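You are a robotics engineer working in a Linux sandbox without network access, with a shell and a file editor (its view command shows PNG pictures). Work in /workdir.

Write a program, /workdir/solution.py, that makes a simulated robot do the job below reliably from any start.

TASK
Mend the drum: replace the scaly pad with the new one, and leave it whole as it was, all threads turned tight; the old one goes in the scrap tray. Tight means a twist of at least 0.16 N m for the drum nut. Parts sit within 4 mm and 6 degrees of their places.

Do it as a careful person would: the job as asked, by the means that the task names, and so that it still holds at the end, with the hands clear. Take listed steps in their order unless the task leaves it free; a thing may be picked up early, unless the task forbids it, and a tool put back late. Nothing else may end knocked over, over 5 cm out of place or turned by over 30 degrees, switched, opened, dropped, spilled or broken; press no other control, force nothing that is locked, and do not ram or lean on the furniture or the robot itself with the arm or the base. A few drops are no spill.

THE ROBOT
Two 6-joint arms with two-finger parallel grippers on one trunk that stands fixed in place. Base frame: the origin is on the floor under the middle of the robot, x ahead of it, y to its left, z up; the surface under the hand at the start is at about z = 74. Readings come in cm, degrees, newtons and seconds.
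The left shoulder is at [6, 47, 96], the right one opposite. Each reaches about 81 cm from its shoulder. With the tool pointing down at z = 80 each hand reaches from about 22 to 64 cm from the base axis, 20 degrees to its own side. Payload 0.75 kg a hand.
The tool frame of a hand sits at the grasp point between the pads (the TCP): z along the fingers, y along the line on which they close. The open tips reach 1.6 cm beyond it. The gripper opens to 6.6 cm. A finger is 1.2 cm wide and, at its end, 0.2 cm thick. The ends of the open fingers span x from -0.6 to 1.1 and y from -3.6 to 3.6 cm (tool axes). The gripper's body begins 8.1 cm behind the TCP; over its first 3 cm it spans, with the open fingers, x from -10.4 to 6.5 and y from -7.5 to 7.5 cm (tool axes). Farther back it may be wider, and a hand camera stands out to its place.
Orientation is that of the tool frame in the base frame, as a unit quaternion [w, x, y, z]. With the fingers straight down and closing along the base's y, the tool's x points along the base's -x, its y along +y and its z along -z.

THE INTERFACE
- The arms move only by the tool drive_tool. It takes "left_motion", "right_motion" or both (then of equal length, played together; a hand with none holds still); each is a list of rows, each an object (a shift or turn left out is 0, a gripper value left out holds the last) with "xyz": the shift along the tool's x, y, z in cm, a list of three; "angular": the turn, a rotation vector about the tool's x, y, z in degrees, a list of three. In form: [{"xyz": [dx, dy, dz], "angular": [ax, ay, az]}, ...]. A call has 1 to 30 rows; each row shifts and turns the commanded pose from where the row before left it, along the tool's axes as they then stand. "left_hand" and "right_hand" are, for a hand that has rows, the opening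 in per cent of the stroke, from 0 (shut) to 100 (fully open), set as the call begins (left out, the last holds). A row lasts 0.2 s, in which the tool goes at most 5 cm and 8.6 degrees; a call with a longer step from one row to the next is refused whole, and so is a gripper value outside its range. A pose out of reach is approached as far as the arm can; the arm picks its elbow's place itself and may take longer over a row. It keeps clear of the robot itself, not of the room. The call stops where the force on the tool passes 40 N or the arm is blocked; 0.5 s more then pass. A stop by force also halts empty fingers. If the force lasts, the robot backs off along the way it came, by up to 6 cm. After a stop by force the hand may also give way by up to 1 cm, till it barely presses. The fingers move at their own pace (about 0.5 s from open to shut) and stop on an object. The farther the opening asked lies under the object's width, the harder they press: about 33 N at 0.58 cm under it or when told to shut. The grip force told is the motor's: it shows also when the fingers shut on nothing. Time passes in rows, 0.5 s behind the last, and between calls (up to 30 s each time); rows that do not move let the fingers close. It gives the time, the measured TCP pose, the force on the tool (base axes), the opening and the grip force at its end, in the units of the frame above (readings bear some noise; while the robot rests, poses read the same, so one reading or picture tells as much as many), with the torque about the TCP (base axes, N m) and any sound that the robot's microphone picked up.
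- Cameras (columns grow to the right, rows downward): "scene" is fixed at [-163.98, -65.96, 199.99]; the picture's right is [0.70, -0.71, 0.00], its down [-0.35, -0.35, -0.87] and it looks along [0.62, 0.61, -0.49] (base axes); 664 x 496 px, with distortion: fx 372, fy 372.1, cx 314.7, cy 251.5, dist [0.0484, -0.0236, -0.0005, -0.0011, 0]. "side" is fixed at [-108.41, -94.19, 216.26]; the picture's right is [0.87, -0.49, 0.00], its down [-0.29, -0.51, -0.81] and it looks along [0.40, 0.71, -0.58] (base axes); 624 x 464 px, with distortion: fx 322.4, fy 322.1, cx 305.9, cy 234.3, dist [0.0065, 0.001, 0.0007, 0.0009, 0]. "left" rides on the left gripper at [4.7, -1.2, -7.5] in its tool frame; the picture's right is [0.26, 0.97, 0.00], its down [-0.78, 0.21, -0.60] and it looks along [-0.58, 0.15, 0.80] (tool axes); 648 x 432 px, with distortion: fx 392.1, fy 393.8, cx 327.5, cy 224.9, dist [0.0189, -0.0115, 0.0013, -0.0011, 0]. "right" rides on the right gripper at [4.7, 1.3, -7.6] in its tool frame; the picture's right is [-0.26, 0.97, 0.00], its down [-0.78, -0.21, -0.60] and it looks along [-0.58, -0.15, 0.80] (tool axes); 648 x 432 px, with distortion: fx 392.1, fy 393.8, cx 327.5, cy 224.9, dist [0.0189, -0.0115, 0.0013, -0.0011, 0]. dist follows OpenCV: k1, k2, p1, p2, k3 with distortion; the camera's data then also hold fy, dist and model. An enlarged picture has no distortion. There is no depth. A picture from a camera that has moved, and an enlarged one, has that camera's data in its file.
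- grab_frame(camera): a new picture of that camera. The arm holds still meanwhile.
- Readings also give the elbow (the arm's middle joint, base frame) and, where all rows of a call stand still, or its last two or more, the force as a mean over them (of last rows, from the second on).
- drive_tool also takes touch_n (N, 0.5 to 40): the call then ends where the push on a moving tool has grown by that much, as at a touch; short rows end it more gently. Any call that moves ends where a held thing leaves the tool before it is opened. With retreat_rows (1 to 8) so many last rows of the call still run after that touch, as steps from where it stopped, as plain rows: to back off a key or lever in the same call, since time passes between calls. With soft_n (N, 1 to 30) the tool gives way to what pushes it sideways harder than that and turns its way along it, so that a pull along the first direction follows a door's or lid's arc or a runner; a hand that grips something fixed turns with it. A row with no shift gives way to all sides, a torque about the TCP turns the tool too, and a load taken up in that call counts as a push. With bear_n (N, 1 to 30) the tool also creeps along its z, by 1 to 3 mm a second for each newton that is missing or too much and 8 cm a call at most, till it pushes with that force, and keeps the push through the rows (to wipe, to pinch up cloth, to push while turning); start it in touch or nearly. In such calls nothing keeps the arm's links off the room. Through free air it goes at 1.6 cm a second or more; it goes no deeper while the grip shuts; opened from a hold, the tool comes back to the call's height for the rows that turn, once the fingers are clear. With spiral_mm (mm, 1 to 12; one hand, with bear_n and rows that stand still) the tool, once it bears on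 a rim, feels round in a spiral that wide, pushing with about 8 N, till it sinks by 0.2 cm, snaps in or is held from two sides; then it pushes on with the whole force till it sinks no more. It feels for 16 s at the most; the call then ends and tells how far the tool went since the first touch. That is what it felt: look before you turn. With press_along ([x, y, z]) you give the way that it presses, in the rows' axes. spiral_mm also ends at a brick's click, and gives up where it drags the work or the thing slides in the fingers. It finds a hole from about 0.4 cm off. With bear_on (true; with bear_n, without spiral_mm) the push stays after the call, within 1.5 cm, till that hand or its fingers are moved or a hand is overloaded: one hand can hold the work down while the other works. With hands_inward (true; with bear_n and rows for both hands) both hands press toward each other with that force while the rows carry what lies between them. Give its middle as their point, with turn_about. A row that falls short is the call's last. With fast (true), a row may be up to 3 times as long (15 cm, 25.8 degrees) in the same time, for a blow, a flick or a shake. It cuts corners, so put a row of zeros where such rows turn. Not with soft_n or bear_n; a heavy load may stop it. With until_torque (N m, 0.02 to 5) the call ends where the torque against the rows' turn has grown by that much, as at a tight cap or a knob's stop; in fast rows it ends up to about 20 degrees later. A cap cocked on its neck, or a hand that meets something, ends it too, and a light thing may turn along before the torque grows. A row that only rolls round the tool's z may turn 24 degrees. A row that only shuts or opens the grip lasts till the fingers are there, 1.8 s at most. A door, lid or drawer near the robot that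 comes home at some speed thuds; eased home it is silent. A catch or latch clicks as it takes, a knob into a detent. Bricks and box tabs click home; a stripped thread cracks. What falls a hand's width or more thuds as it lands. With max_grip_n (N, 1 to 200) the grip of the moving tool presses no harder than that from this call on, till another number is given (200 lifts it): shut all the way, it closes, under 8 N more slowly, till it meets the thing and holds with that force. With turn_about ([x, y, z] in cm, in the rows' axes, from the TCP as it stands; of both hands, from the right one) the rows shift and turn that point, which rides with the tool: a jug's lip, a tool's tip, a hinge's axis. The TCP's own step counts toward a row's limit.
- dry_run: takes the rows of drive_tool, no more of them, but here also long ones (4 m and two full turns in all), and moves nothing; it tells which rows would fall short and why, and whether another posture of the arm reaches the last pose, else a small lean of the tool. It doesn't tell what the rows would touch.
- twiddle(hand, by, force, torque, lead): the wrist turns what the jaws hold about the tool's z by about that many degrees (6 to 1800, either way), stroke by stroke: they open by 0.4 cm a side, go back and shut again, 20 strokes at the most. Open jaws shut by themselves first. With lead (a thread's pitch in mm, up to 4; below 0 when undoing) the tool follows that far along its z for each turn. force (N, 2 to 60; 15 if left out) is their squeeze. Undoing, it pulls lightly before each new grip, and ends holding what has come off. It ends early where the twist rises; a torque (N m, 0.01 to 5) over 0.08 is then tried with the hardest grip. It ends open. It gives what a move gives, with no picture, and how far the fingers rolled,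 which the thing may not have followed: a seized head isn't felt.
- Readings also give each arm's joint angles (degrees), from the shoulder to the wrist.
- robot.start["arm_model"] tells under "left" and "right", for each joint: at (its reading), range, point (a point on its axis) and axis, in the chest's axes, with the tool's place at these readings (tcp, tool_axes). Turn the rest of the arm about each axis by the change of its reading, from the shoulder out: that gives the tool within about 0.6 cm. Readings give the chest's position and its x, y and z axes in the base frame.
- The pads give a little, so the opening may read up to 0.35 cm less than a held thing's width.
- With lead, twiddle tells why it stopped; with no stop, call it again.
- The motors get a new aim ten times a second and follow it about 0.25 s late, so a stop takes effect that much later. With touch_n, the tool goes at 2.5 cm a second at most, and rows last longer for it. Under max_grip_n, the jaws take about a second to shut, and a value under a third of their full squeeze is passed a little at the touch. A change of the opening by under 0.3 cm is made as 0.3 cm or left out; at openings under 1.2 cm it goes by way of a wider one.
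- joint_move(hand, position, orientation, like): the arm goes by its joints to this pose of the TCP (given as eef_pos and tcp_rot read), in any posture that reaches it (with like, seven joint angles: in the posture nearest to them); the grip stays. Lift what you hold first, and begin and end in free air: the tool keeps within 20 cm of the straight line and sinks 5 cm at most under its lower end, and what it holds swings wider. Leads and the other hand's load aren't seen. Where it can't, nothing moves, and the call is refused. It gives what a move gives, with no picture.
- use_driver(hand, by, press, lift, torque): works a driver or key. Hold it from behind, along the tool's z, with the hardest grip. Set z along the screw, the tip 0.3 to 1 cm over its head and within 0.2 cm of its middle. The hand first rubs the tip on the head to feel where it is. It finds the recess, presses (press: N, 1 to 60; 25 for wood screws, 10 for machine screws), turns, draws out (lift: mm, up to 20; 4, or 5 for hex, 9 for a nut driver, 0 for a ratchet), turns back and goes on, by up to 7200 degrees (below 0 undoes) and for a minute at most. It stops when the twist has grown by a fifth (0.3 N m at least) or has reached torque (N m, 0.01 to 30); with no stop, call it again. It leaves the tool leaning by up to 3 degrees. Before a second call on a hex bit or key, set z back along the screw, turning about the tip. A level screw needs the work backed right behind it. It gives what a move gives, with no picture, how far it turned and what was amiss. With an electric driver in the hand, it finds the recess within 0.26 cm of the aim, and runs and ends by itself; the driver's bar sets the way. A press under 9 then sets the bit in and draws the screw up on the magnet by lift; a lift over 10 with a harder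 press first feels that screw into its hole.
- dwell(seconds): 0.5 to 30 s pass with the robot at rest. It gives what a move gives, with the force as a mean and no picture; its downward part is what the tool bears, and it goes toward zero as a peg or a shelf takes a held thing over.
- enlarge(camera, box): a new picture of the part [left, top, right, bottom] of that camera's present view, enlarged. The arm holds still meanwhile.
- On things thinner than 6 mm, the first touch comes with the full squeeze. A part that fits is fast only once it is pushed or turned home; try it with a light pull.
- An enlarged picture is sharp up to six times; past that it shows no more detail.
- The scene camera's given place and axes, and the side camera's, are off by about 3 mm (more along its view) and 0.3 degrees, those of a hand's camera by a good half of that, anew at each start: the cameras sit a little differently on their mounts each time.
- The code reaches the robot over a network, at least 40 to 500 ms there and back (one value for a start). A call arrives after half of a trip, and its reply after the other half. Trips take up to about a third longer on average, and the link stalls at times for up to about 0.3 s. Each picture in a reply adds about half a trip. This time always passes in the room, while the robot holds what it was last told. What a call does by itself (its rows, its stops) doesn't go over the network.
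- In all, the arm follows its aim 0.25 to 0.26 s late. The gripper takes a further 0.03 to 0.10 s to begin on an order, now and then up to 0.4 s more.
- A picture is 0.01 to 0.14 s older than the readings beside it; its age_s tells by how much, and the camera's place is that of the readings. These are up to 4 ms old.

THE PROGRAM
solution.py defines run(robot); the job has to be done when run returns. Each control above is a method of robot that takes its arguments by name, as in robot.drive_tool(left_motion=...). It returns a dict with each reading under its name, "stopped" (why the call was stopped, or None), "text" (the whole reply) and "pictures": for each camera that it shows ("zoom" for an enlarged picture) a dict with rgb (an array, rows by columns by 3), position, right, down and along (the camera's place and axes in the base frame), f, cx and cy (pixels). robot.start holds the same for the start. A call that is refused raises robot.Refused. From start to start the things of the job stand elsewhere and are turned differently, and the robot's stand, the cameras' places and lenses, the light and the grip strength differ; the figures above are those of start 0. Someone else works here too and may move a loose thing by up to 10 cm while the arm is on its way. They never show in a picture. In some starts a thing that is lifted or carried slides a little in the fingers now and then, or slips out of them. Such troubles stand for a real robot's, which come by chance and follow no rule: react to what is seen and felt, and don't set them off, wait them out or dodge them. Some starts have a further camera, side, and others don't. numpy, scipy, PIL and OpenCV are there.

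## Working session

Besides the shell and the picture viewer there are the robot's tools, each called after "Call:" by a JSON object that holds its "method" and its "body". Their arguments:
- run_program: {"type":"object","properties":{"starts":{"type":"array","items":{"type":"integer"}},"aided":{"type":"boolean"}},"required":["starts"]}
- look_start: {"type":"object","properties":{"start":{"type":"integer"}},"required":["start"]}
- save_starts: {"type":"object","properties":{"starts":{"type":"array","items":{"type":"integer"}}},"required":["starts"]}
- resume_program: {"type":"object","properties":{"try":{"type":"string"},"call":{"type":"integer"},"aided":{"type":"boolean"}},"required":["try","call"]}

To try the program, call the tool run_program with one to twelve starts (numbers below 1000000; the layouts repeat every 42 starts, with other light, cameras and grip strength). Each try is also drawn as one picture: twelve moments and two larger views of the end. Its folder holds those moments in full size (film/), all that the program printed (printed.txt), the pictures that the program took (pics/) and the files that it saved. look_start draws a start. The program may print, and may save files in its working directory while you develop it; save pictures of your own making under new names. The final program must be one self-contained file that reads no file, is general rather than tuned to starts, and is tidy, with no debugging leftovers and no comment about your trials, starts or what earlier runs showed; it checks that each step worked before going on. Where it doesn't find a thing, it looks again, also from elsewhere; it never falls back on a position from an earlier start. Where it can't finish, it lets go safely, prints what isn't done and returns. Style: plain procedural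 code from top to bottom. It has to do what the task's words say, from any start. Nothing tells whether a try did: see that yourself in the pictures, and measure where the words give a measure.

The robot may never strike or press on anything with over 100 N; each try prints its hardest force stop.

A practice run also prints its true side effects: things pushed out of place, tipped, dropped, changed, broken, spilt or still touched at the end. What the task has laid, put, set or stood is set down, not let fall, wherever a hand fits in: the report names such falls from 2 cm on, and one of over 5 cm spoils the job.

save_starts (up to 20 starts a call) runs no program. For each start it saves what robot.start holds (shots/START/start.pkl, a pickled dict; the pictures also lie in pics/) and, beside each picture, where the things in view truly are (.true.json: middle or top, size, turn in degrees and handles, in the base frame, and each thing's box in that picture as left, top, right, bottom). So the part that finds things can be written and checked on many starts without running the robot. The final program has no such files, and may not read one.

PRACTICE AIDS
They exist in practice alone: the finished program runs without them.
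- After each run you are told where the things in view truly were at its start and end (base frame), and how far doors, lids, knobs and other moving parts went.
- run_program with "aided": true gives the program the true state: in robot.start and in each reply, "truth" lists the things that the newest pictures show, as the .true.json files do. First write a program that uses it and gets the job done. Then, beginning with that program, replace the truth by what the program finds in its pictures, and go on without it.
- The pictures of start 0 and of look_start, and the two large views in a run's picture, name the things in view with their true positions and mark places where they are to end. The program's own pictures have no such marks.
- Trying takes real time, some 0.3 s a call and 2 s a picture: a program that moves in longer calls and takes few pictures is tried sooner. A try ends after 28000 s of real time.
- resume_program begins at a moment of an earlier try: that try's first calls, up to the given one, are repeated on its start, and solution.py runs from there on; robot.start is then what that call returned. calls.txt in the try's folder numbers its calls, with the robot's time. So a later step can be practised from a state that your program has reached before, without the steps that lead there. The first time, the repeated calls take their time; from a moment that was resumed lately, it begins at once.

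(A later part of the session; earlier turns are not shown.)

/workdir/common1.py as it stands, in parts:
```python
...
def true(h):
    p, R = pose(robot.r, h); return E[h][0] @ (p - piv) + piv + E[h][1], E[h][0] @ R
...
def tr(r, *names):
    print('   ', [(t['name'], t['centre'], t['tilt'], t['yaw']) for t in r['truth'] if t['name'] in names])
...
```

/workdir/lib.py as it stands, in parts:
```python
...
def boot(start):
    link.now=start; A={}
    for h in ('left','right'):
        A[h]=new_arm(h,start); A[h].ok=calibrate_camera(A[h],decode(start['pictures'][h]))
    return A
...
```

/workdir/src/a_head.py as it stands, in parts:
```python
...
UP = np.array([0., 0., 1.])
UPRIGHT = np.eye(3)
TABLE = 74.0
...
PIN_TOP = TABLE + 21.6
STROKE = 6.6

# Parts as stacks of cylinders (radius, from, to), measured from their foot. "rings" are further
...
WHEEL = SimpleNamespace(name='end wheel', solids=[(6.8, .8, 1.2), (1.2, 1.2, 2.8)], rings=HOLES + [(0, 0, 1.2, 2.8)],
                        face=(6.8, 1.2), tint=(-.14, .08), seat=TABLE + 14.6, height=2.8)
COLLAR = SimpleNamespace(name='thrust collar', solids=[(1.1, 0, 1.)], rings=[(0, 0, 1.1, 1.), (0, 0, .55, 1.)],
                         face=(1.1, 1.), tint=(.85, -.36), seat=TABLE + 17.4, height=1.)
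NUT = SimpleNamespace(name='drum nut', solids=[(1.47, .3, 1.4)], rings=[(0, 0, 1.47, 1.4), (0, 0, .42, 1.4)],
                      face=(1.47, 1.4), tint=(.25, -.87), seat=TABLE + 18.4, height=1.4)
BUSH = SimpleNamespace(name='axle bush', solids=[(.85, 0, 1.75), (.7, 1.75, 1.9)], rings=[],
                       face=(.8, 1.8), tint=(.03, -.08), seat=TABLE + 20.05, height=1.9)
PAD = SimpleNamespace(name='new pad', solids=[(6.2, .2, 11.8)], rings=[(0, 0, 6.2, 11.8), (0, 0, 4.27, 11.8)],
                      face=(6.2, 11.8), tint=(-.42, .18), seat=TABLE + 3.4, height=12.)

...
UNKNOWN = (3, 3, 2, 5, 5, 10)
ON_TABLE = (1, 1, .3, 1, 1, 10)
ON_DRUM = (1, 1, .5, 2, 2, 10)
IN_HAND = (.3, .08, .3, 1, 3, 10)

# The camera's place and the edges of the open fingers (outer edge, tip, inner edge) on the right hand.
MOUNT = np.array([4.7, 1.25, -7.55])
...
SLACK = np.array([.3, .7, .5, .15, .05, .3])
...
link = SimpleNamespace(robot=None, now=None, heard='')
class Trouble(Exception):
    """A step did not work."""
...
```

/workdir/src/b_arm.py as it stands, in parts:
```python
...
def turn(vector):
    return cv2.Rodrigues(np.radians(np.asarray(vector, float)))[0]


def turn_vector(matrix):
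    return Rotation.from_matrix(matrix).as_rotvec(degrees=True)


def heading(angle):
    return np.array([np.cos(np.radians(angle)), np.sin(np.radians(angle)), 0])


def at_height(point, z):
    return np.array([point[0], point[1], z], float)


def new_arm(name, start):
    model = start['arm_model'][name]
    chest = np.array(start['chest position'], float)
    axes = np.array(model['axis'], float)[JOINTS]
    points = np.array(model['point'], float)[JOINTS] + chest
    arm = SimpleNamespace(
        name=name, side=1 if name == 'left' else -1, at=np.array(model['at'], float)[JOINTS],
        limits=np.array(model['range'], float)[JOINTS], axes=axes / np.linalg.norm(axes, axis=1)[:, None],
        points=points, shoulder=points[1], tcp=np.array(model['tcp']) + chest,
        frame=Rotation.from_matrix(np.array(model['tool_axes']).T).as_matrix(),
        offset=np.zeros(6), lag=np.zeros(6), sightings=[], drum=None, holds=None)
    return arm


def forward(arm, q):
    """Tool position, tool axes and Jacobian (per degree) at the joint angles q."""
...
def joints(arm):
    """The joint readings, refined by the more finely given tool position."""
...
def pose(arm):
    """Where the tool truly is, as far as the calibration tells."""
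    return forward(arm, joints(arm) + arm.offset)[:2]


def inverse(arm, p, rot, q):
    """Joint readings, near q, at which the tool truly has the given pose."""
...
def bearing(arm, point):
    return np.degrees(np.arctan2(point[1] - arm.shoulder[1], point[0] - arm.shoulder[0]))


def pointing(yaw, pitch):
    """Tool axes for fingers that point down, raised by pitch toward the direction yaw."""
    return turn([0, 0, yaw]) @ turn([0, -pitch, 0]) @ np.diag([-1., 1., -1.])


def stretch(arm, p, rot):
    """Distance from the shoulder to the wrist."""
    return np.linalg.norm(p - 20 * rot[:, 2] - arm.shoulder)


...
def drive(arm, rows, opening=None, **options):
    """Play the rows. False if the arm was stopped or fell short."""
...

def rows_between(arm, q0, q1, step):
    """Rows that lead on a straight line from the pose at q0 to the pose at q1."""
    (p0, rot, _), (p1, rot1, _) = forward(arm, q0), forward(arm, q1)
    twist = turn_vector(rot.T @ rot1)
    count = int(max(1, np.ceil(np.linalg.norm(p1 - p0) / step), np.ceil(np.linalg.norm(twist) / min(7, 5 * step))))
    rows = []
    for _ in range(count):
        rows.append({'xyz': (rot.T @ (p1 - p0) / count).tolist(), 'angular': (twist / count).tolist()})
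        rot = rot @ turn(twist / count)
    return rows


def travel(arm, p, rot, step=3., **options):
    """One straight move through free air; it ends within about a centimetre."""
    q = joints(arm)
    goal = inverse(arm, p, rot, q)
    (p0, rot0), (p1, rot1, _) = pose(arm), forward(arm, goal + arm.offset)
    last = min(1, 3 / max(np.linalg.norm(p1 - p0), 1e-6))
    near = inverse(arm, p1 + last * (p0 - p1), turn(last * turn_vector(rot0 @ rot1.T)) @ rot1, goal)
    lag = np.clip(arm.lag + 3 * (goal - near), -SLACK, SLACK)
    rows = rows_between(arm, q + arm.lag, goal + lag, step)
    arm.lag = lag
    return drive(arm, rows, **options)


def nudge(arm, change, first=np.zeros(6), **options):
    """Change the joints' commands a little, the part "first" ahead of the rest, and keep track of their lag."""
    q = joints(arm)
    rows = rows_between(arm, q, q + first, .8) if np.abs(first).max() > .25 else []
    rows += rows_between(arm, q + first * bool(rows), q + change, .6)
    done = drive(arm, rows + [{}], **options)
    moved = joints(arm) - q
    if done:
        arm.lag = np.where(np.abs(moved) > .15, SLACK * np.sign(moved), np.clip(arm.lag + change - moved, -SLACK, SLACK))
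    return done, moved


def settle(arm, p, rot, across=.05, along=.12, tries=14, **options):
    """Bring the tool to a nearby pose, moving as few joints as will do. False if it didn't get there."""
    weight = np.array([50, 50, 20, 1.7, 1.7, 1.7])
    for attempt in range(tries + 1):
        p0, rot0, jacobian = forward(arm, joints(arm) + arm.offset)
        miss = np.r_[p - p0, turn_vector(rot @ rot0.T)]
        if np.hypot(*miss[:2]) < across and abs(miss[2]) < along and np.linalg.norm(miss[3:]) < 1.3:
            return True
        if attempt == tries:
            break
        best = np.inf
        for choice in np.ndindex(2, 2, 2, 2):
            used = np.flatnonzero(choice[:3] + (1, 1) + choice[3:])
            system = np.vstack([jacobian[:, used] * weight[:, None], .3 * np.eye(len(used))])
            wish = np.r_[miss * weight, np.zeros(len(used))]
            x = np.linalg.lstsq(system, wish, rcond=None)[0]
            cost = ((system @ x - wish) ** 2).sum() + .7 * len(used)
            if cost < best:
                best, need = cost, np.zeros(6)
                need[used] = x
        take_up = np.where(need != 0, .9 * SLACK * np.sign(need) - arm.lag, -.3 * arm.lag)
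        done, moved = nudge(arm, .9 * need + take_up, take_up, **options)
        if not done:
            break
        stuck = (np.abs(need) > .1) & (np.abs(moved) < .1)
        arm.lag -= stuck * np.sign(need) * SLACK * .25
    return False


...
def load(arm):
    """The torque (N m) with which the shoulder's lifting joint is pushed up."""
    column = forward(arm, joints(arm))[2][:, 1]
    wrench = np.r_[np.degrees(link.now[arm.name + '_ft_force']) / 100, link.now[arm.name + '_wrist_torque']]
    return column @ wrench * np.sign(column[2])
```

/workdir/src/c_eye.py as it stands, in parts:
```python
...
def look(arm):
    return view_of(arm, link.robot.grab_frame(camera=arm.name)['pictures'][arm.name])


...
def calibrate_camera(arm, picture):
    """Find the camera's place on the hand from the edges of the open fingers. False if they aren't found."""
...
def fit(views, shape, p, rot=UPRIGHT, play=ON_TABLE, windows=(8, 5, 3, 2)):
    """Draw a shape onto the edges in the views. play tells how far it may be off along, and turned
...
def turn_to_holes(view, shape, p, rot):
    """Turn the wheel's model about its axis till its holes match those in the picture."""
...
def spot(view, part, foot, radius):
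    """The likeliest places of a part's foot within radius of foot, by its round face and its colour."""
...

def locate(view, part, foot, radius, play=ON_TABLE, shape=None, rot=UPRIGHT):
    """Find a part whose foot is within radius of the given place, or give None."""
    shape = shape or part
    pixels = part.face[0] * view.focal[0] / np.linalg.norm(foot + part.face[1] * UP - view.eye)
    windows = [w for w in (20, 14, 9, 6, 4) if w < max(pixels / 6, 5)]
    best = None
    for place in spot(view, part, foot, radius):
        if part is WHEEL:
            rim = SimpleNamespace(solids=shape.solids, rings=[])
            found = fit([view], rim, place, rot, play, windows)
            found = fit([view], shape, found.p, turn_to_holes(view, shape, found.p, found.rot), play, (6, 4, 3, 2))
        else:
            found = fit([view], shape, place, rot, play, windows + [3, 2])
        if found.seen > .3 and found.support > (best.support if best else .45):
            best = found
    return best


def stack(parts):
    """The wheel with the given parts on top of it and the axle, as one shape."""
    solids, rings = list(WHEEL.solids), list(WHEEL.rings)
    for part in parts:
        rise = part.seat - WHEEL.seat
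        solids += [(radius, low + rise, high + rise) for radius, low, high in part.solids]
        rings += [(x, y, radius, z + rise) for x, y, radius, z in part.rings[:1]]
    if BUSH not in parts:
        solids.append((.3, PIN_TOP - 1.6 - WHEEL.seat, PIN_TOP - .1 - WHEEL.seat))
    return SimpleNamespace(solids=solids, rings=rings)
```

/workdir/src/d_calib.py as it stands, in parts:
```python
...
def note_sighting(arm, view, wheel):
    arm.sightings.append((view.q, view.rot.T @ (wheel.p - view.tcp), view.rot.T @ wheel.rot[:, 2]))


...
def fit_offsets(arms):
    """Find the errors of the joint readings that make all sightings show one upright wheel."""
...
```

View /workdir/tmp/m.png

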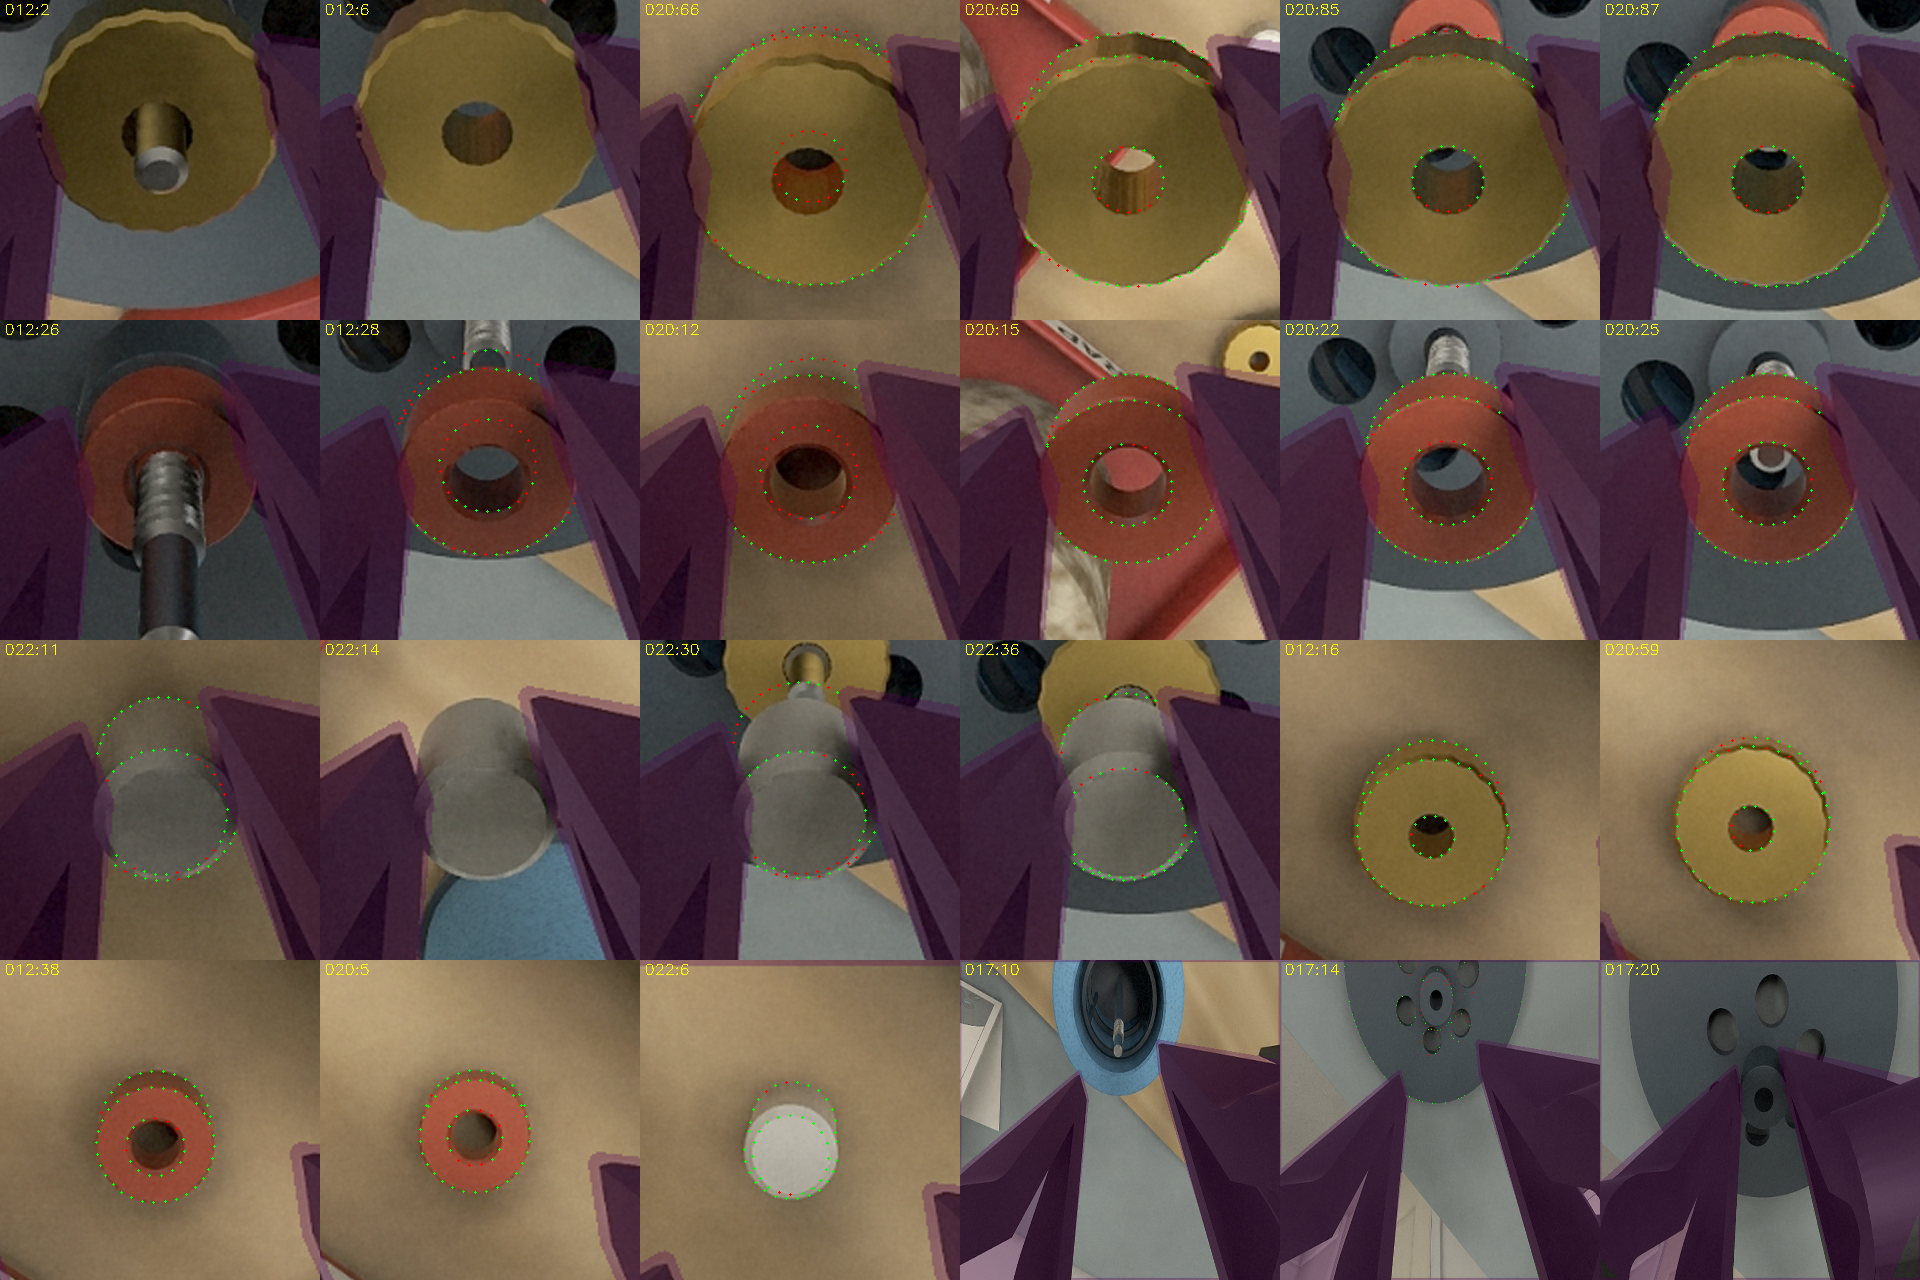

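```bash
cd /workdir && cat > t5.py <<'EOF'
from lib import *
st=pickle.load(open('shots/1/start.pkl','rb')); A=boot(st)
def path(arm,q,p0,r0,p1,r1,n=20):
    Q=[]
    for t in np.linspace(0,1,n):
        q=inverse(arm,p0+t*(p1-p0),turn(t*turn_vector(r1@r0.T))@r0,q); Q.append(q)
    return np.array(Q)
def pinching(arm,foot,yaw,pitch):
    rot=pointing(yaw,pitch); p=foot+5.25*heading(yaw+90*arm.side)-rot@[.05,0,.6]
    p[2]=foot[2]+9.75+1.6*np.cos(np.radians(pitch))+.9*np.sin(np.radians(pitch)); return p,rot
def choose(arm,c):
    yaw=bearing(arm,c+5.25*heading(bearing(arm,c)+90*arm.side))
    for pitch in range(30,62,3):
        p,rot=pinching(arm,c,yaw,pitch)
        if stretch(arm,p+20.3*UP,rot)<58.6: break
    return yaw,pitch
for s in range(40):
    T={t['name']:t for t in json.load(open(f'shots/{s}/pics/000_scene.true.json'))['things']}
    c=np.array(T['drum cage']['centre']); c[2]=77.4; n=np.array(T['new pad']['centre']); n[2]=75.2; tr=np.array(T['scrap tray']['centre']); tr[2]=75.6
    out=[]
    for h,o in (('right',tr),('left',n)):
        a=A[h]; yaw,pitch=choose(a,c); p,r=pinching(a,c,yaw,pitch); q=inverse(a,p+20*UP,r,a.at); p2,r2=pinching(a,o,yaw,pitch)
        Q=path(a,q,p+20*UP,r,at_height(p2,109),r); Q2=path(a,Q[-1],at_height(p2,109),r,p2,r); Q=np.vstack([Q,Q2])
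        out.append('%s p%d minj4 %.0f end %s w %s'%(h[0],pitch,abs(Q[:,4]).min(),Q[-1].round(),(p2-20*r[:,2]).round()))
    print(s,c[:2],tr[:2]-c[:2],n[:2]-c[:2],' | '.join(out))
EOF
python3 t5.py
```

```text
0 [41.5 -6. ] [ -0.5 -26.5] [ 7.6 30.1] r p30 minj4 28 end [  7.   7. 126.  40.  28. -70.] w [ 37. -43. 105.] | l p39 minj4 29 end [ 14.  23. 107.  53.  29. -81.] w [ 45.  37. 102.]
1 [36.5 -6. ] [ -0.5 -26.5] [-1.1 17.8] r p30 minj4 28 end [  7.   0. 135.  44.  28. -77.] w [ 33. -44. 105.] | l p33 minj4 18 end [ 40.  15. 117.  27.  18. -39.] w [ 33.  24. 104.]
2 [36.5 -6. ] [ -0.5 -26.5] [-4.9 19.1] r p30 minj4 28 end [  7.   0. 135.  44.  28. -77.] w [ 33. -44. 105.] | l p33 minj4 15 end [ 43.   9. 125.  28.  15. -38.] w [ 30.  25. 104.]
3 [41.5  4. ] [ -0.5 -26.5] [ 0. 17.] r p36 minj4 22 end [ 21.  12. 122.  52.  22. -75.] w [ 37. -35. 103.] | l p30 minj4 23 end [ 25.  13. 118.  26.  23. -42.] w [ 38.  32. 104.]
4 [36.5  4. ] [ -0.5 -26.5] [ 2.5 27.8] r p30 minj4 24 end [ 25.   7. 127.  36.  24. -60.] w [ 34. -34. 105.] | l p30 minj4 29 end [  8.   6. 128.  43.  29. -77.] w [ 36.  43. 104.]
5 [36.5 -1. ] [ -0.5 -26.5] [ 1.3 20.9] r p30 minj4 25 end [ 17.   3. 132.  41.  25. -69.] w [ 34. -39. 105.] | l p30 minj4 23 end [ 28.  11. 122.  32.  23. -51.] w [ 36.  31. 104.]
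6 [36.5 -1. ] [ -0.5 -26.5] [ 7.7 26.9] r p30 minj4 25 end [ 17.   3. 132.  41.  25. -69.] w [ 34. -39. 105.] | l p30 minj4 31 end [ 15.  16. 113.  36.  31. -65.] w [ 42.  37. 104.]
7 [41.5  4. ] [ -0.5 -26.5] [-5.9 18.2] r p36 minj4 22 end [ 21.  12. 122.  52.  22. -75.] w [ 37. -35. 103.] | l p30 minj4 18 end [ 28.   5. 130.  29.  18. -42.] w [ 32.  33. 104.]
8 [41.5  4. ] [ -0.5 -26.5] [ 5.9 33.5] r p36 minj4 22 end [ 21.  12. 122.  52.  22. -75.] w [ 37. -35. 103.] | l p30 minj4 36 end [ -2.  17. 112.  38.  36. -76.] w [ 44.  48. 104.]
9 [36.5 -1. ] [ -0.5 -26.5] [ 5.3 26.8] r p30 minj4 25 end [ 17.   3. 132.  41.  25. -69.] w [ 34. -39. 105.] | l p30 minj4 29 end [ 16.  13. 118.  37.  29. -66.] w [ 40.  37. 104.]
10 [41.5  4. ] [ -0.5 -26.5] [-2.9 17.9] r p36 minj4 22 end [ 21.  12. 122.  52.  22. -75.] w [ 37. -35. 103.] | l p30 minj4 20 end [ 26.   9. 124.  28.  20. -44.] w [ 35.  33. 104.]
11 [36.5 -1. ] [ -0.5 -26.5] [ 2.3 21. ] r p30 minj4 25 end [ 17.   3. 132.  41.  25. -69.] w [ 34. -39. 105.] | l p30 minj4 24 end [ 27.  12. 120.  32.  24. -52.] w [ 37.  31. 104.]
12 [41.5  4. ] [ -0.5 -26.5] [ 3.1 19.4] r p36 minj4 22 end [ 21.  12. 122.  52.  22. -75.] w [ 37. -35. 103.] | l p30 minj4 26 end [ 20.  16. 113.  29.  26. -49.] w [ 41.  34. 104.]
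13 [36.5 -1. ] [ -0.5 -26.5] [ 5.5 29. ] r p30 minj4 25 end [ 17.   3. 132.  41.  25. -69.] w [ 34. -39. 105.] | l p30 minj4 30 end [ 13.  13. 119.  39.  30. -71.] w [ 40.  39. 104.]
14 [36.5  4. ] [ -0.5 -26.5] [ 7.9 24.6] r p30 minj4 24 end [ 25.   7. 127.  36.  24. -60.] w [ 34. -34. 105.] | l p30 minj4 30 end [ 11.  15. 115.  37.  30. -67.] w [ 42.  40. 104.]
15 [36.5 -6. ] [ -0.5 -26.5] [-0.3 35.2] r p30 minj4 28 end [  7.   0. 135.  44.  28. -77.] w [ 33. -44. 105.] | l p33 minj4 28 end [ 11.   4. 133.  53.  28. -88.] w [ 34.  41. 104.]
16 [36.5 -1. ] [ -0.5 -26.5] [ 2.5 18.4] r p30 minj4 25 end [ 17.   3. 132.  41.  25. -69.] w [ 34. -39. 105.] | l p30 minj4 24 end [ 31.  14. 116.  27.  24. -44.] w [ 37.  29. 104.]
17 [41.5 -6. ] [ -0.5 -26.5] [ 2.  33.9] r p30 minj4 28 end [  7.   7. 126.  40.  28. -70.] w [ 37. -43. 105.] | l p39 minj4 28 end [ 10.  14. 121.  63.  28. -95.] w [ 40.  41. 102.]
18 [41.5  4. ] [ -0.5 -26.5] [ 0.6 16.1] r p36 minj4 22 end [ 21.  12. 122.  52.  22. -75.] w [ 37. -35. 103.] | l p30 minj4 23 end [ 26.  15. 116.  25.  23. -40.] w [ 39.  31. 104.]
19 [41.5  4. ] [ -0.5 -26.5] [-4.9 20.3] r p36 minj4 22 end [ 21.  12. 122.  52.  22. -75.] w [ 37. -35. 103.] | l p30 minj4 20 end [ 23.   5. 131.  33.  20. -51.] w [ 33.  35. 104.]
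20 [41.5 -6. ] [ -0.5 -26.5] [ 8.7 19.1] r p30 minj4 28 end [  7.   7. 126.  40.  28. -70.] w [ 37. -43. 105.] | l p39 minj4 25 end [ 27.  30.  93.  38.  25. -55.] w [ 46.  26. 102.]
21 [36.5  4. ] [ -0.5 -26.5] [ 4.9 18.7] r p30 minj4 24 end [ 25.   7. 127.  36.  24. -60.] w [ 34. -34. 105.] | l p30 minj4 25 end [ 22.  13. 118.  32.  25. -54.] w [ 39.  34. 104.]
22 [36.5 -6. ] [ -0.5 -26.5] [ 4.1 31.6] r p30 minj4 28 end [  7.   0. 135.  44.  28. -77.] w [ 33. -44. 105.] | l p33 minj4 28 end [ 16.  12. 121.  47.  28. -78.] w [ 39.  38. 104.]
23 [41.5  4. ] [ -0.5 -26.5] [-5.4 31.7] r p36 minj4 22 end [ 21.  12. 122.  52.  22. -75.] w [ 37. -35. 103.] | l p30 minj4 29 end [  1.   0. 137.  46.  29. -83.] w [ 33.  47. 104.]
24 [41.5  4. ] [ -0.5 -26.5] [-5.2 20.4] r p36 minj4 22 end [ 21.  12. 122.  52.  22. -75.] w [ 37. -35. 103.] | l p30 minj4 19 end [ 24.   4. 131.  34.  19. -51.] w [ 33.  35. 104.]
25 [36.5 -6. ] [ -0.5 -26.5] [ 7.1 15.9] r p30 minj4 28 end [  7.   0. 135.  44.  28. -77.] w [ 33. -44. 105.] | l p33 minj4 27 end [ 35.  26.  98.  25.  27. -39.] w [ 42.  22. 104.]
26 [46.5  9. ] [ -0.5 -26.5] [ 0.3 17.1] r p54 minj4 22 end [  22.   22.  118.  114.   24. -133.] w [ 39. -34.  99.] | l p30 minj4 25 end [ 16.  16. 113.  26.  25. -43.] w [ 42.  37. 104.]
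27 [41.5  4. ] [ -0.5 -26.5] [-5.5 28.3] r p36 minj4 22 end [ 21.  12. 122.  52.  22. -75.] w [ 37. -35. 103.] | l p30 minj4 25 end [  8.   1. 136.  45.  25. -75.] w [ 32.  43. 104.]
28 [36.5 -1. ] [ -0.5 -26.5] [-0.4 31.4] r p30 minj4 25 end [ 17.   3. 132.  41.  25. -69.] w [ 34. -39. 105.] | l p30 minj4 28 end [ 11.   3. 133.  45.  28. -79.] w [ 34.  42. 104.]
29 [41.5  4. ] [ -0.5 -26.5] [ 4.2 32.6] r p36 minj4 22 end [ 21.  12. 122.  52.  22. -75.] w [ 37. -35. 103.] | l p30 minj4 34 end [ -1.  15. 116.  40.  34. -76.] w [ 42.  48. 104.]
30 [41.5  4. ] [ -0.5 -26.5] [-0.9 17.8] r p36 minj4 22 end [ 21.  12. 122.  52.  22. -75.] w [ 37. -35. 103.] | l p30 minj4 22 end [ 25.  12. 120.  28.  22. -44.] w [ 37.  33. 104.]
31 [36.5  9. ] [ -0.5 -26.5] [ 2.3 28.6] r p39 minj4 18 end [ 30.  10. 127.  66.  18. -87.] w [ 33. -31. 103.] | l p30 minj4 32 end [ -3.   4. 131.  45.  32. -85.] w [ 35.  49. 104.]
32 [36.5 -6. ] [ -0.5 -26.5] [ 5.1 18.2] r p30 minj4 28 end [  7.   0. 135.  44.  28. -77.] w [ 33. -44. 105.] | l p33 minj4 24 end [ 34.  22. 106.  29.  24. -44.] w [ 40.  24. 104.]
33 [36.5 -6. ] [ -0.5 -26.5] [-0.2 21.1] r p30 minj4 28 end [  7.   0. 135.  44.  28. -77.] w [ 33. -44. 105.] | l p33 minj4 19 end [ 35.  13. 120.  35.  19. -51.] w [ 34.  27. 104.]
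34 [36.5 -1. ] [ -0.5 -26.5] [ 7.3 24.7] r p30 minj4 25 end [ 17.   3. 132.  41.  25. -69.] w [ 34. -39. 105.] | l p30 minj4 30 end [ 19.  17. 112.  34.  30. -60.] w [ 42.  35. 104.]
35 [36.5  9. ] [ -0.5 -26.5] [-2.6 28.5] r p39 minj4 18 end [ 30.  10. 127.  66.  18. -87.] w [ 33. -31. 103.] | l p30 minj4 30 end [ -3.  -3. 141.  48.  30. -88.] w [ 30.  48. 104.]
36 [36.5 -1. ] [ -0.5 -26.5] [ 0.5 30.6] r p30 minj4 25 end [ 17.   3. 132.  41.  25. -69.] w [ 34. -39. 105.] | l p30 minj4 28 end [ 12.   5. 131.  44.  28. -77.] w [ 35.  41. 104.]
37 [41.5  4. ] [ -0.5 -26.5] [ 9.9 24.7] r p36 minj4 22 end [ 21.  12. 122.  52.  22. -75.] w [ 37. -35. 103.] | l p30 minj4 34 end [ 10.  24. 100.  31.  34. -57.] w [ 48.  40. 104.]
38 [36.5 -6. ] [ -0.5 -26.5] [ 0. 20.] r p30 minj4 28 end [  7.   0. 135.  44.  28. -77.] w [ 33. -44. 105.] | l p33 minj4 19 end [ 36.  14. 118.  33.  19. -47.] w [ 34.  26. 104.]
39 [36.5  4. ] [ -0.5 -26.5] [ 1.4 19.4] r p30 minj4 24 end [ 25.   7. 127.  36.  24. -60.] w [ 34. -34. 105.] | l p30 minj4 22 end [ 23.   8. 126.  35.  22. -56.] w [ 35.  35. 104.]
```

```bash
cd /workdir && python3 - <<'EOF'
s=open('src/b_arm.py').read()
a=s.index("def rows_between"); b=s.index("def settle")
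s=s[:a]+'''def rows_between(arm, q0, q1, step):
    """Rows that lead on a straight line from the pose at q0 to the pose at q1."""
    (p0, rot, _), (p1, rot1, _) = forward(arm, q0), forward(arm, q1)
    twist = turn_vector(rot.T @ rot1)
    count = int(max(1, np.ceil(np.linalg.norm(p1 - p0) / step), np.ceil(np.linalg.norm(twist) / min(8.4, 5 * step))))
    rows = []
    for _ in range(count):
        rows.append({'xyz': (rot.T @ (p1 - p0) / count).tolist(), 'angular': (twist / count).tolist()})
        rot = rot @ turn(twist / count)
    return rows


def travel(arm, p, rot, step=3., **options):
    """One straight move, with the joints' lag allowed for; it ends within some millimetres."""
    q = joints(arm)
    p0, rot0 = pose(arm)
    twist = turn_vector(rot @ rot0.T)
    count = int(max(1, np.ceil(np.linalg.norm(p - p0) / step), np.ceil(np.linalg.norm(twist) / 7)))
    rows = []
    for share in np.arange(1, count + 1) / count:
        after = inverse(arm, p0 + share * (p - p0), turn(share * twist) @ rot0, q)
        lag = np.clip(arm.lag + 6 * (after - q), -SLACK, SLACK)
        rows += rows_between(arm, q + arm.lag, after + lag, 1.6 * step)
        q, arm.lag = after, lag
    return drive(arm, rows, **options)


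def nudge(arm, change, first=np.zeros(6), **options):
    """Change the joints' commands a little, the part "first" ahead of the rest, and keep track of their lag."""
    q = joints(arm)
    rows = rows_between(arm, q, q + first, 1.6) if np.abs(first).max() > .25 else []
    rows += rows_between(arm, q + first * bool(rows), q + change, .6)
    done = drive(arm, rows + [{}], **options)
    moved = joints(arm) - q
    if done:
        arm.lag = np.where(np.abs(moved) > .15, SLACK * np.sign(moved), np.clip(arm.lag + change - moved, -SLACK, SLACK))
    return done, moved


'''+s[b:]
s=s.replace('''    return column @ wrench * np.sign(column[2])
''','''    return column @ wrench * np.sign(column[2])


def heave(arm, angle):
    """Raise (or lower) the arm by its lifting joint alone, which keeps the tool from straying sideways."""
    change = np.zeros(6)
    change[1] = angle * np.sign(forward(arm, joints(arm))[2][2, 1])
    return nudge(arm, change)[0]


def dive(arm, depth, limit=TOUCH):
    """Sink in small steps. True if the tool got that deep, False if it met something before."""
    bottom = pose(arm)[0][2] - depth
    for _ in range(30):
        if not heave(arm, -.3) or load(arm) > limit:
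            break
        if pose(arm)[0][2] < bottom:
            return True
    return False


def ease(arm, rise=0.):
    """Take the pressure off whatever the tool bears on, and rise by so much."""
    top = pose(arm)[0][2] + rise
    for _ in range(20):
        if load(arm) < .3 * TOUCH and (not rise or pose(arm)[0][2] > top):
            break
        heave(arm, .5)


def reach(arm, p, rot, step=3., **options):
    """Travel to a pose; it is trouble if the arm doesn't get there."""
    for _ in range(2):
        travel(arm, p, rot, step, **options)
        there, axes = pose(arm)
        if np.linalg.norm(there - p) < 1.6 and np.linalg.norm(turn_vector(axes @ rot.T)) < 7:
            return
        if link.now['stopped']:
            break
    raise Trouble('the %s arm could not get to %s' % (arm.name, np.round(p)))


def go_over(arm, p, rot, **options):
    """Go to a pose by way of a height that clears the drum."""
    here, axes = pose(arm)
    far = np.linalg.norm((p - here)[:2]) > 12
    height = max(CARRY if far else min(here[2], p[2]), p[2] if p[2] < CARRY else CARRY)
    if here[2] < height - 1.5:
        reach(arm, at_height(here, height), axes)
    if p[2] < height - 1.5:
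        reach(arm, at_height(p, height), rot)
    reach(arm, p, rot, **options)


def rest(arm):
    yaw = -20 * arm.side
    go_over(arm, at_height(arm.shoulder + 32 * heading(yaw), TABLE + 36), pointing(yaw, 0), opening=STROKE)
''')
open('src/b_arm.py','w').write(s)

s=open('src/a_head.py').read()
s=s.replace("STROKE = 6.6\n","""CARRY = TABLE + 28
STROKE = 6.6
PITCH = 10
PINCH = np.array([.25, 0, 1.2])
TOUCH = 2.2
THREAD = .125
""")
s=s.replace("seat=TABLE + 14.6, height=2.8)","seat=TABLE + 14.6, width=2.25, pinch=2.1, mouth=.8, catch=.3)")
s=s.replace("seat=TABLE + 17.4, height=1.)","seat=TABLE + 17.4, width=2.05, pinch=.75, mouth=0, catch=.25)")
s=s.replace("seat=TABLE + 18.4, height=1.4)","seat=TABLE + 18.4, width=2.78, pinch=.85, mouth=0, catch=.17)")
s=s.replace("seat=TABLE + 20.05, height=1.9)","seat=TABLE + 20.05, width=1.6, pinch=1., mouth=0, catch=.14)")
s=s.replace("seat=TABLE + 3.4, height=12.)","""seat=TABLE + 3.4)
OLD_PAD = SimpleNamespace(**dict(vars(PAD), name='scaly pad', tint=(.2, -.35)))
CAGE = SimpleNamespace(solids=[(6.8, -.4, 0), (.3, 16.6, 18.1)], rings=[(0, 0, 4.1, 9.5)])
TRAY_TINT = (.97, -.13)
TABLE_TINT = (-.07, -.02)""")
s=s.replace("drum=None, holds=None","drum=None, axes_on_drum=UPRIGHT, holds=None")
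open('src/a_head.py','w').write(s)
s=open('src/b_arm.py').read()
s=s.replace("drum=None, holds=None","drum=None, drum_axes=UPRIGHT, holds=None")
open('src/b_arm.py','w').write(s)

s=open('src/c_eye.py').read()
a=s.index("def locate"); b=s.index("def stack")
s=s[:a]+'''def locate(view, part, foot, radius, play=ON_TABLE, shape=None):
    """Find an upright part whose foot is within radius of the given place, or give None."""
    shape = shape or part
    pixels = part.face[0] * view.focal[0] / np.linalg.norm(foot + part.face[1] * UP - view.eye)
    windows = [w for w in (20, 14, 9, 6, 4) if w < max(pixels / 6, 5)]
    best = None
    for rise in (0, -.6, .6):
        for place in spot(view, part, foot + rise * max(play[2], .6) * UP, radius):
            if part is WHEEL:
                found = fit([view], SimpleNamespace(solids=shape.solids, rings=[]), place, UPRIGHT, play, windows)
                found = fit([view], shape, found.p, turn_to_holes(view, shape, found.p, found.rot), play, (6, 4, 3, 2))
            else:
                found = fit([view], shape, place, UPRIGHT, play, windows + [3, 2])
            if found.seen > .3 and found.support > (best.support if best else FAIR):
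                best = found
        if best and best.support > GOOD:
            break
    return best


def refit(view, shape, p, rot, play, shifts):
    """Fit a shape where it is expected, and if that is poor, also from each of the shifted places."""
    best = fit([view], shape, p, rot, play, (6, 4, 3, 2))
    if best.support < GOOD:
        for shift in shifts:
            found = fit([view], shape, p + shift, rot, play, (5, 3, 2))
            if found.seen > .3 and found.support > best.support + .02:
                best = found
    return best if best.support > FAIR else None


'''+s[b:]
open('src/c_eye.py','w').write(s)
s=open('src/a_head.py').read()
s=s.replace("# The camera's place","# Shares of a fitted outline that must lie on edges.\nFAIR, GOOD = .55, .8\n\n# The camera's place")
s=s.replace("IN_HAND = (.3, .08, .3, 1, 3, 10)","IN_HAND = (.3, .08, .3, .7, 1.2, 10)\nON_AXLE = (.04, .04, .3, .3, .3, 10)")
open('src/a_head.py','w').write(s)
EOF
cat >> src/d_calib.py <<'EOF'

def view_from(arm, target, pitch, distance, swing=0):
    """Look at target from that distance, with the fingers raised by at least pitch."""
    ray = arm.eye_axes @ [0, -.2, .98]
    for pitch in range(pitch, 65, 3):
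        rot = pointing(bearing(arm, target) + swing, pitch)
        p = target - rot @ (distance * ray + arm.eye)
        if stretch(arm, p, rot) < 57.5:
            break
    go_over(arm, p, rot, opening=STROKE)
    return look(arm)


def find_drum(arms, arm):
    """Search the table for the drum's wheel, and calibrate the arm on a first view of it."""
    gazes = [other.drum for other in arms if other.drum is not None]
    gazes += [np.array([x, y, WHEEL.seat]) for x, y in ((41, 0), (41, -15), (41, 15), (30, 0), (54, 0))]
    for gaze in gazes:
        view = view_from(arm, gaze, 0, 36)
        wheel = locate(view, WHEEL, gaze, 16, UNKNOWN, stack([COLLAR, NUT, BUSH]))
        if wheel and wheel.seen > .6:
            note_sighting(arm, view, wheel)
            fit_offsets([other for other in arms if other.sightings])
            return
    raise Trouble('the drum was not found')


def calibrate(arms, arm):
    rest_of_stack = stack([COLLAR, NUT, BUSH])
    find_drum(arms, arm)
    for pitch, distance, swing in ((24, 25, 0), (5, 27, -30 * arm.side), (5, 27, 30 * arm.side), (0, 24, 0)):
        view = view_from(arm, arm.drum + 1.2 * UP, pitch, distance, swing)
        wheel = locate(view, WHEEL, arm.drum, 4, UNKNOWN, rest_of_stack)
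        if wheel:
            note_sighting(arm, view, wheel)
            fit_offsets([other for other in arms if other.sightings])
    if len(arm.sightings) < 3:
        raise Trouble('the %s arm could not be calibrated' % arm.name)

EOF
cat > dev_tail.py <<'EOF'


# ======== development wrapper ========
import pickle, time, functools, os
np.set_printoptions(precision=2, suppress=True, linewidth=200)
class Log:
    def __init__(s, robot):
        s.robot = robot; s.n = 0; s.start = robot.start; s.Refused = robot.Refused; s.truth = {}
        s.f = open('log.pkl', 'wb'); s.put(0, 'start', {}, robot.start)
    def put(s, n, name, k, r):
        d = dict(r)
        if 'pictures' in d:
            d['pictures'] = {c: dict(p, rgb=cv2.imencode('.png', p['rgb'])[1]) for c, p in d['pictures'].items()}
        if name == 'grab_frame' and hasattr(link, 'arms'):
            d['arms'] = {a.name: dict(offset=a.offset, eye=getattr(a, 'eye', None), drum=a.drum, drum_axes=a.drum_axes, holds=a.holds and dict(vars(a.holds), part=a.holds.part.name)) for a in link.arms}
        d['where'] = list(STACK)
        pickle.dump((n, name, k, d), s.f); s.f.flush()
        for t in r.get('truth') or []: s.truth[t['name']] = t
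    def __getattr__(s, name):
        f = getattr(s.robot, name)
        def g(**k):
            s.n += 1
            r = f(**k); s.put(s.n, name, k, r)
            ex = [l for l in r['text'].split('\n') if l.startswith(('heard', 'stopped')) or 'out of reach' in l]
            if ex: note('!!', [e[:170] for e in ex])
            return r
        return g
STACK = []
NOTES = open('notes.txt', 'w')
def short(x):
    if isinstance(x, SimpleNamespace):
        if hasattr(x, 'support'): return '<%s t%s seen %.2f sup %.2f>' % (x.p, np.round(np.degrees(x.rot[:2, 2]), 1), x.seen, x.support)
        return getattr(x, 'name', '_')
    if isinstance(x, (list, tuple)): return '[' + ','.join(short(y) for y in x) + ']'
    if isinstance(x, np.ndarray) and x.size > 6: return 'M'
    if isinstance(x, (float, np.floating)): return '%.2f' % x
    return str(x)
def note(*a):
    NOTES.write('%4d %6.1f %s%s\n' % (link.robot.n, link.now['clock'], ' ' * len(STACK), ' '.join(x if isinstance(x, str) else short(x) if not isinstance(x, list) else str(x) for x in a))); NOTES.flush()
def trace(name, enter=False, after=None):
    f = globals()[name]
    @functools.wraps(f)
    def g(*a, **k):
        if enter: note('>', name, short(a))
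        STACK.append(name); n0 = link.robot.n
        try: r = f(*a, **k)
        except Trouble as e:
            STACK.pop(); note('x', name, repr(e)); raise
        STACK.pop(); note(name, '' if enter else short(a), '->', short(r), '(%d)' % (link.robot.n - n0), after(r, *a) if after else '')
        return r
    globals()[name] = g
def tru(name):
    t = link.robot.truth.get(name)
    return '%s %s t%s' % (name, t['centre'], t['tilt']) if t else ''
def miss(r, arm, p, rot, *a):
    P, R = pose(arm); return 'miss %s %s' % (P - p, np.round(turn_vector(R @ rot.T), 1))
for n in TRACE_ENTER:
    if n in globals(): trace(n, True)
trace('locate', after=lambda r, v, part, *a: tru(part.name)); trace('refit', after=lambda r, v, part, *a: tru(getattr(part, 'name', '')))
trace('settle', after=miss); trace('travel', after=miss); trace('grip')
trace('dive', after=lambda r, arm, *a: '%s load %.1f' % (pose(arm)[0], load(arm))); trace('ease', after=lambda r, arm, *a: '%s load %.1f' % (pose(arm)[0], load(arm)))
trace('fit_offsets', after=lambda r, arms: ' '.join('%s %s' % (a.offset, a.drum) for a in arms) + ' maxres %.1f' % abs(r[6 * len(arms):]).max())
_run = globals().get('run'); _new_arm = new_arm
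def new_arm(*a):
    arm = _new_arm(*a); link.arms = [x for x in getattr(link, 'arms', []) if x.name != arm.name] + [arm]; return arm
def run(robot):
    log = Log(robot); link.robot = log; link.now = robot.start; t = time.process_time()
    try: (globals().get('experiment') or _run)(log)
    finally: print('calls', log.n, 'clock', link.now['clock'], 'cpu %.0f' % (time.process_time() - t))
EOF
cat > exp.py <<'EOF'
TRACE_ENTER = ['calibrate']
def experiment(robot):
    arms = [new_arm(name, robot.start) for name in ('left', 'right')]
    for arm in arms: print(calibrate_camera(arm, robot.start['pictures'][arm.name]), arm.eye)
    for arm in arms: rest(arm)
    for arm in arms:
        calibrate(arms, arm)
        if stretch(arm, arm.drum + 13 * UP, pointing(bearing(arm, arm.drum), PITCH)) < 58.7:
            rot = pointing(bearing(arm, arm.drum), PITCH)
            go_over(arm, at_height(arm.drum, 102), rot)
            for z in (101.5, 100):
                settle(arm, at_height(arm.drum, z), rot)
                locate(look(arm), WHEEL, arm.drum, 2, ON_DRUM, stack([COLLAR, NUT, BUSH]))
            settle(arm, at_height(arm.drum, 101), rot)
            for i in range(10): heave(arm, -.3); note('load', load(arm), pose(arm)[0])
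            for i in range(8): heave(arm, .5); note('load', load(arm), pose(arm)[0])
        rest(arm)
        for y in (48, 60): view_from(arm, np.array([38, y * arm.side, 74.]), -10, 40)
        view_from(arm, arm.drum * [1, 1, 0] + [0, 25 * arm.side, 80], -5, 42)
        P = np.array([36, 52 * arm.side, 80.]); rot = pointing(bearing(arm, P), PITCH)
        if arm.name == 'right':
            go_over(arm, P, rot); settle(arm, P, rot)
            for i in range(10): heave(arm, -.3); note('load', load(arm), pose(arm)[0])
        rest(arm)
    print([(a.offset, a.drum) for a in arms], tru('end wheel'))
EOF
cat > mk.sh <<'EOF'
#!/bin/bash
cd /workdir; cat src/[a-y]_*.py > sol.py; cat sol.py ${1:-exp.py} dev_tail.py > solution.py; python3 -m pyflakes sol.py 2>/dev/null; python3 -c "import ast;ast.parse(open('solution.py').read())"
EOF
chmod +x mk.sh; ./mk.sh
```

```text
(no output)
```

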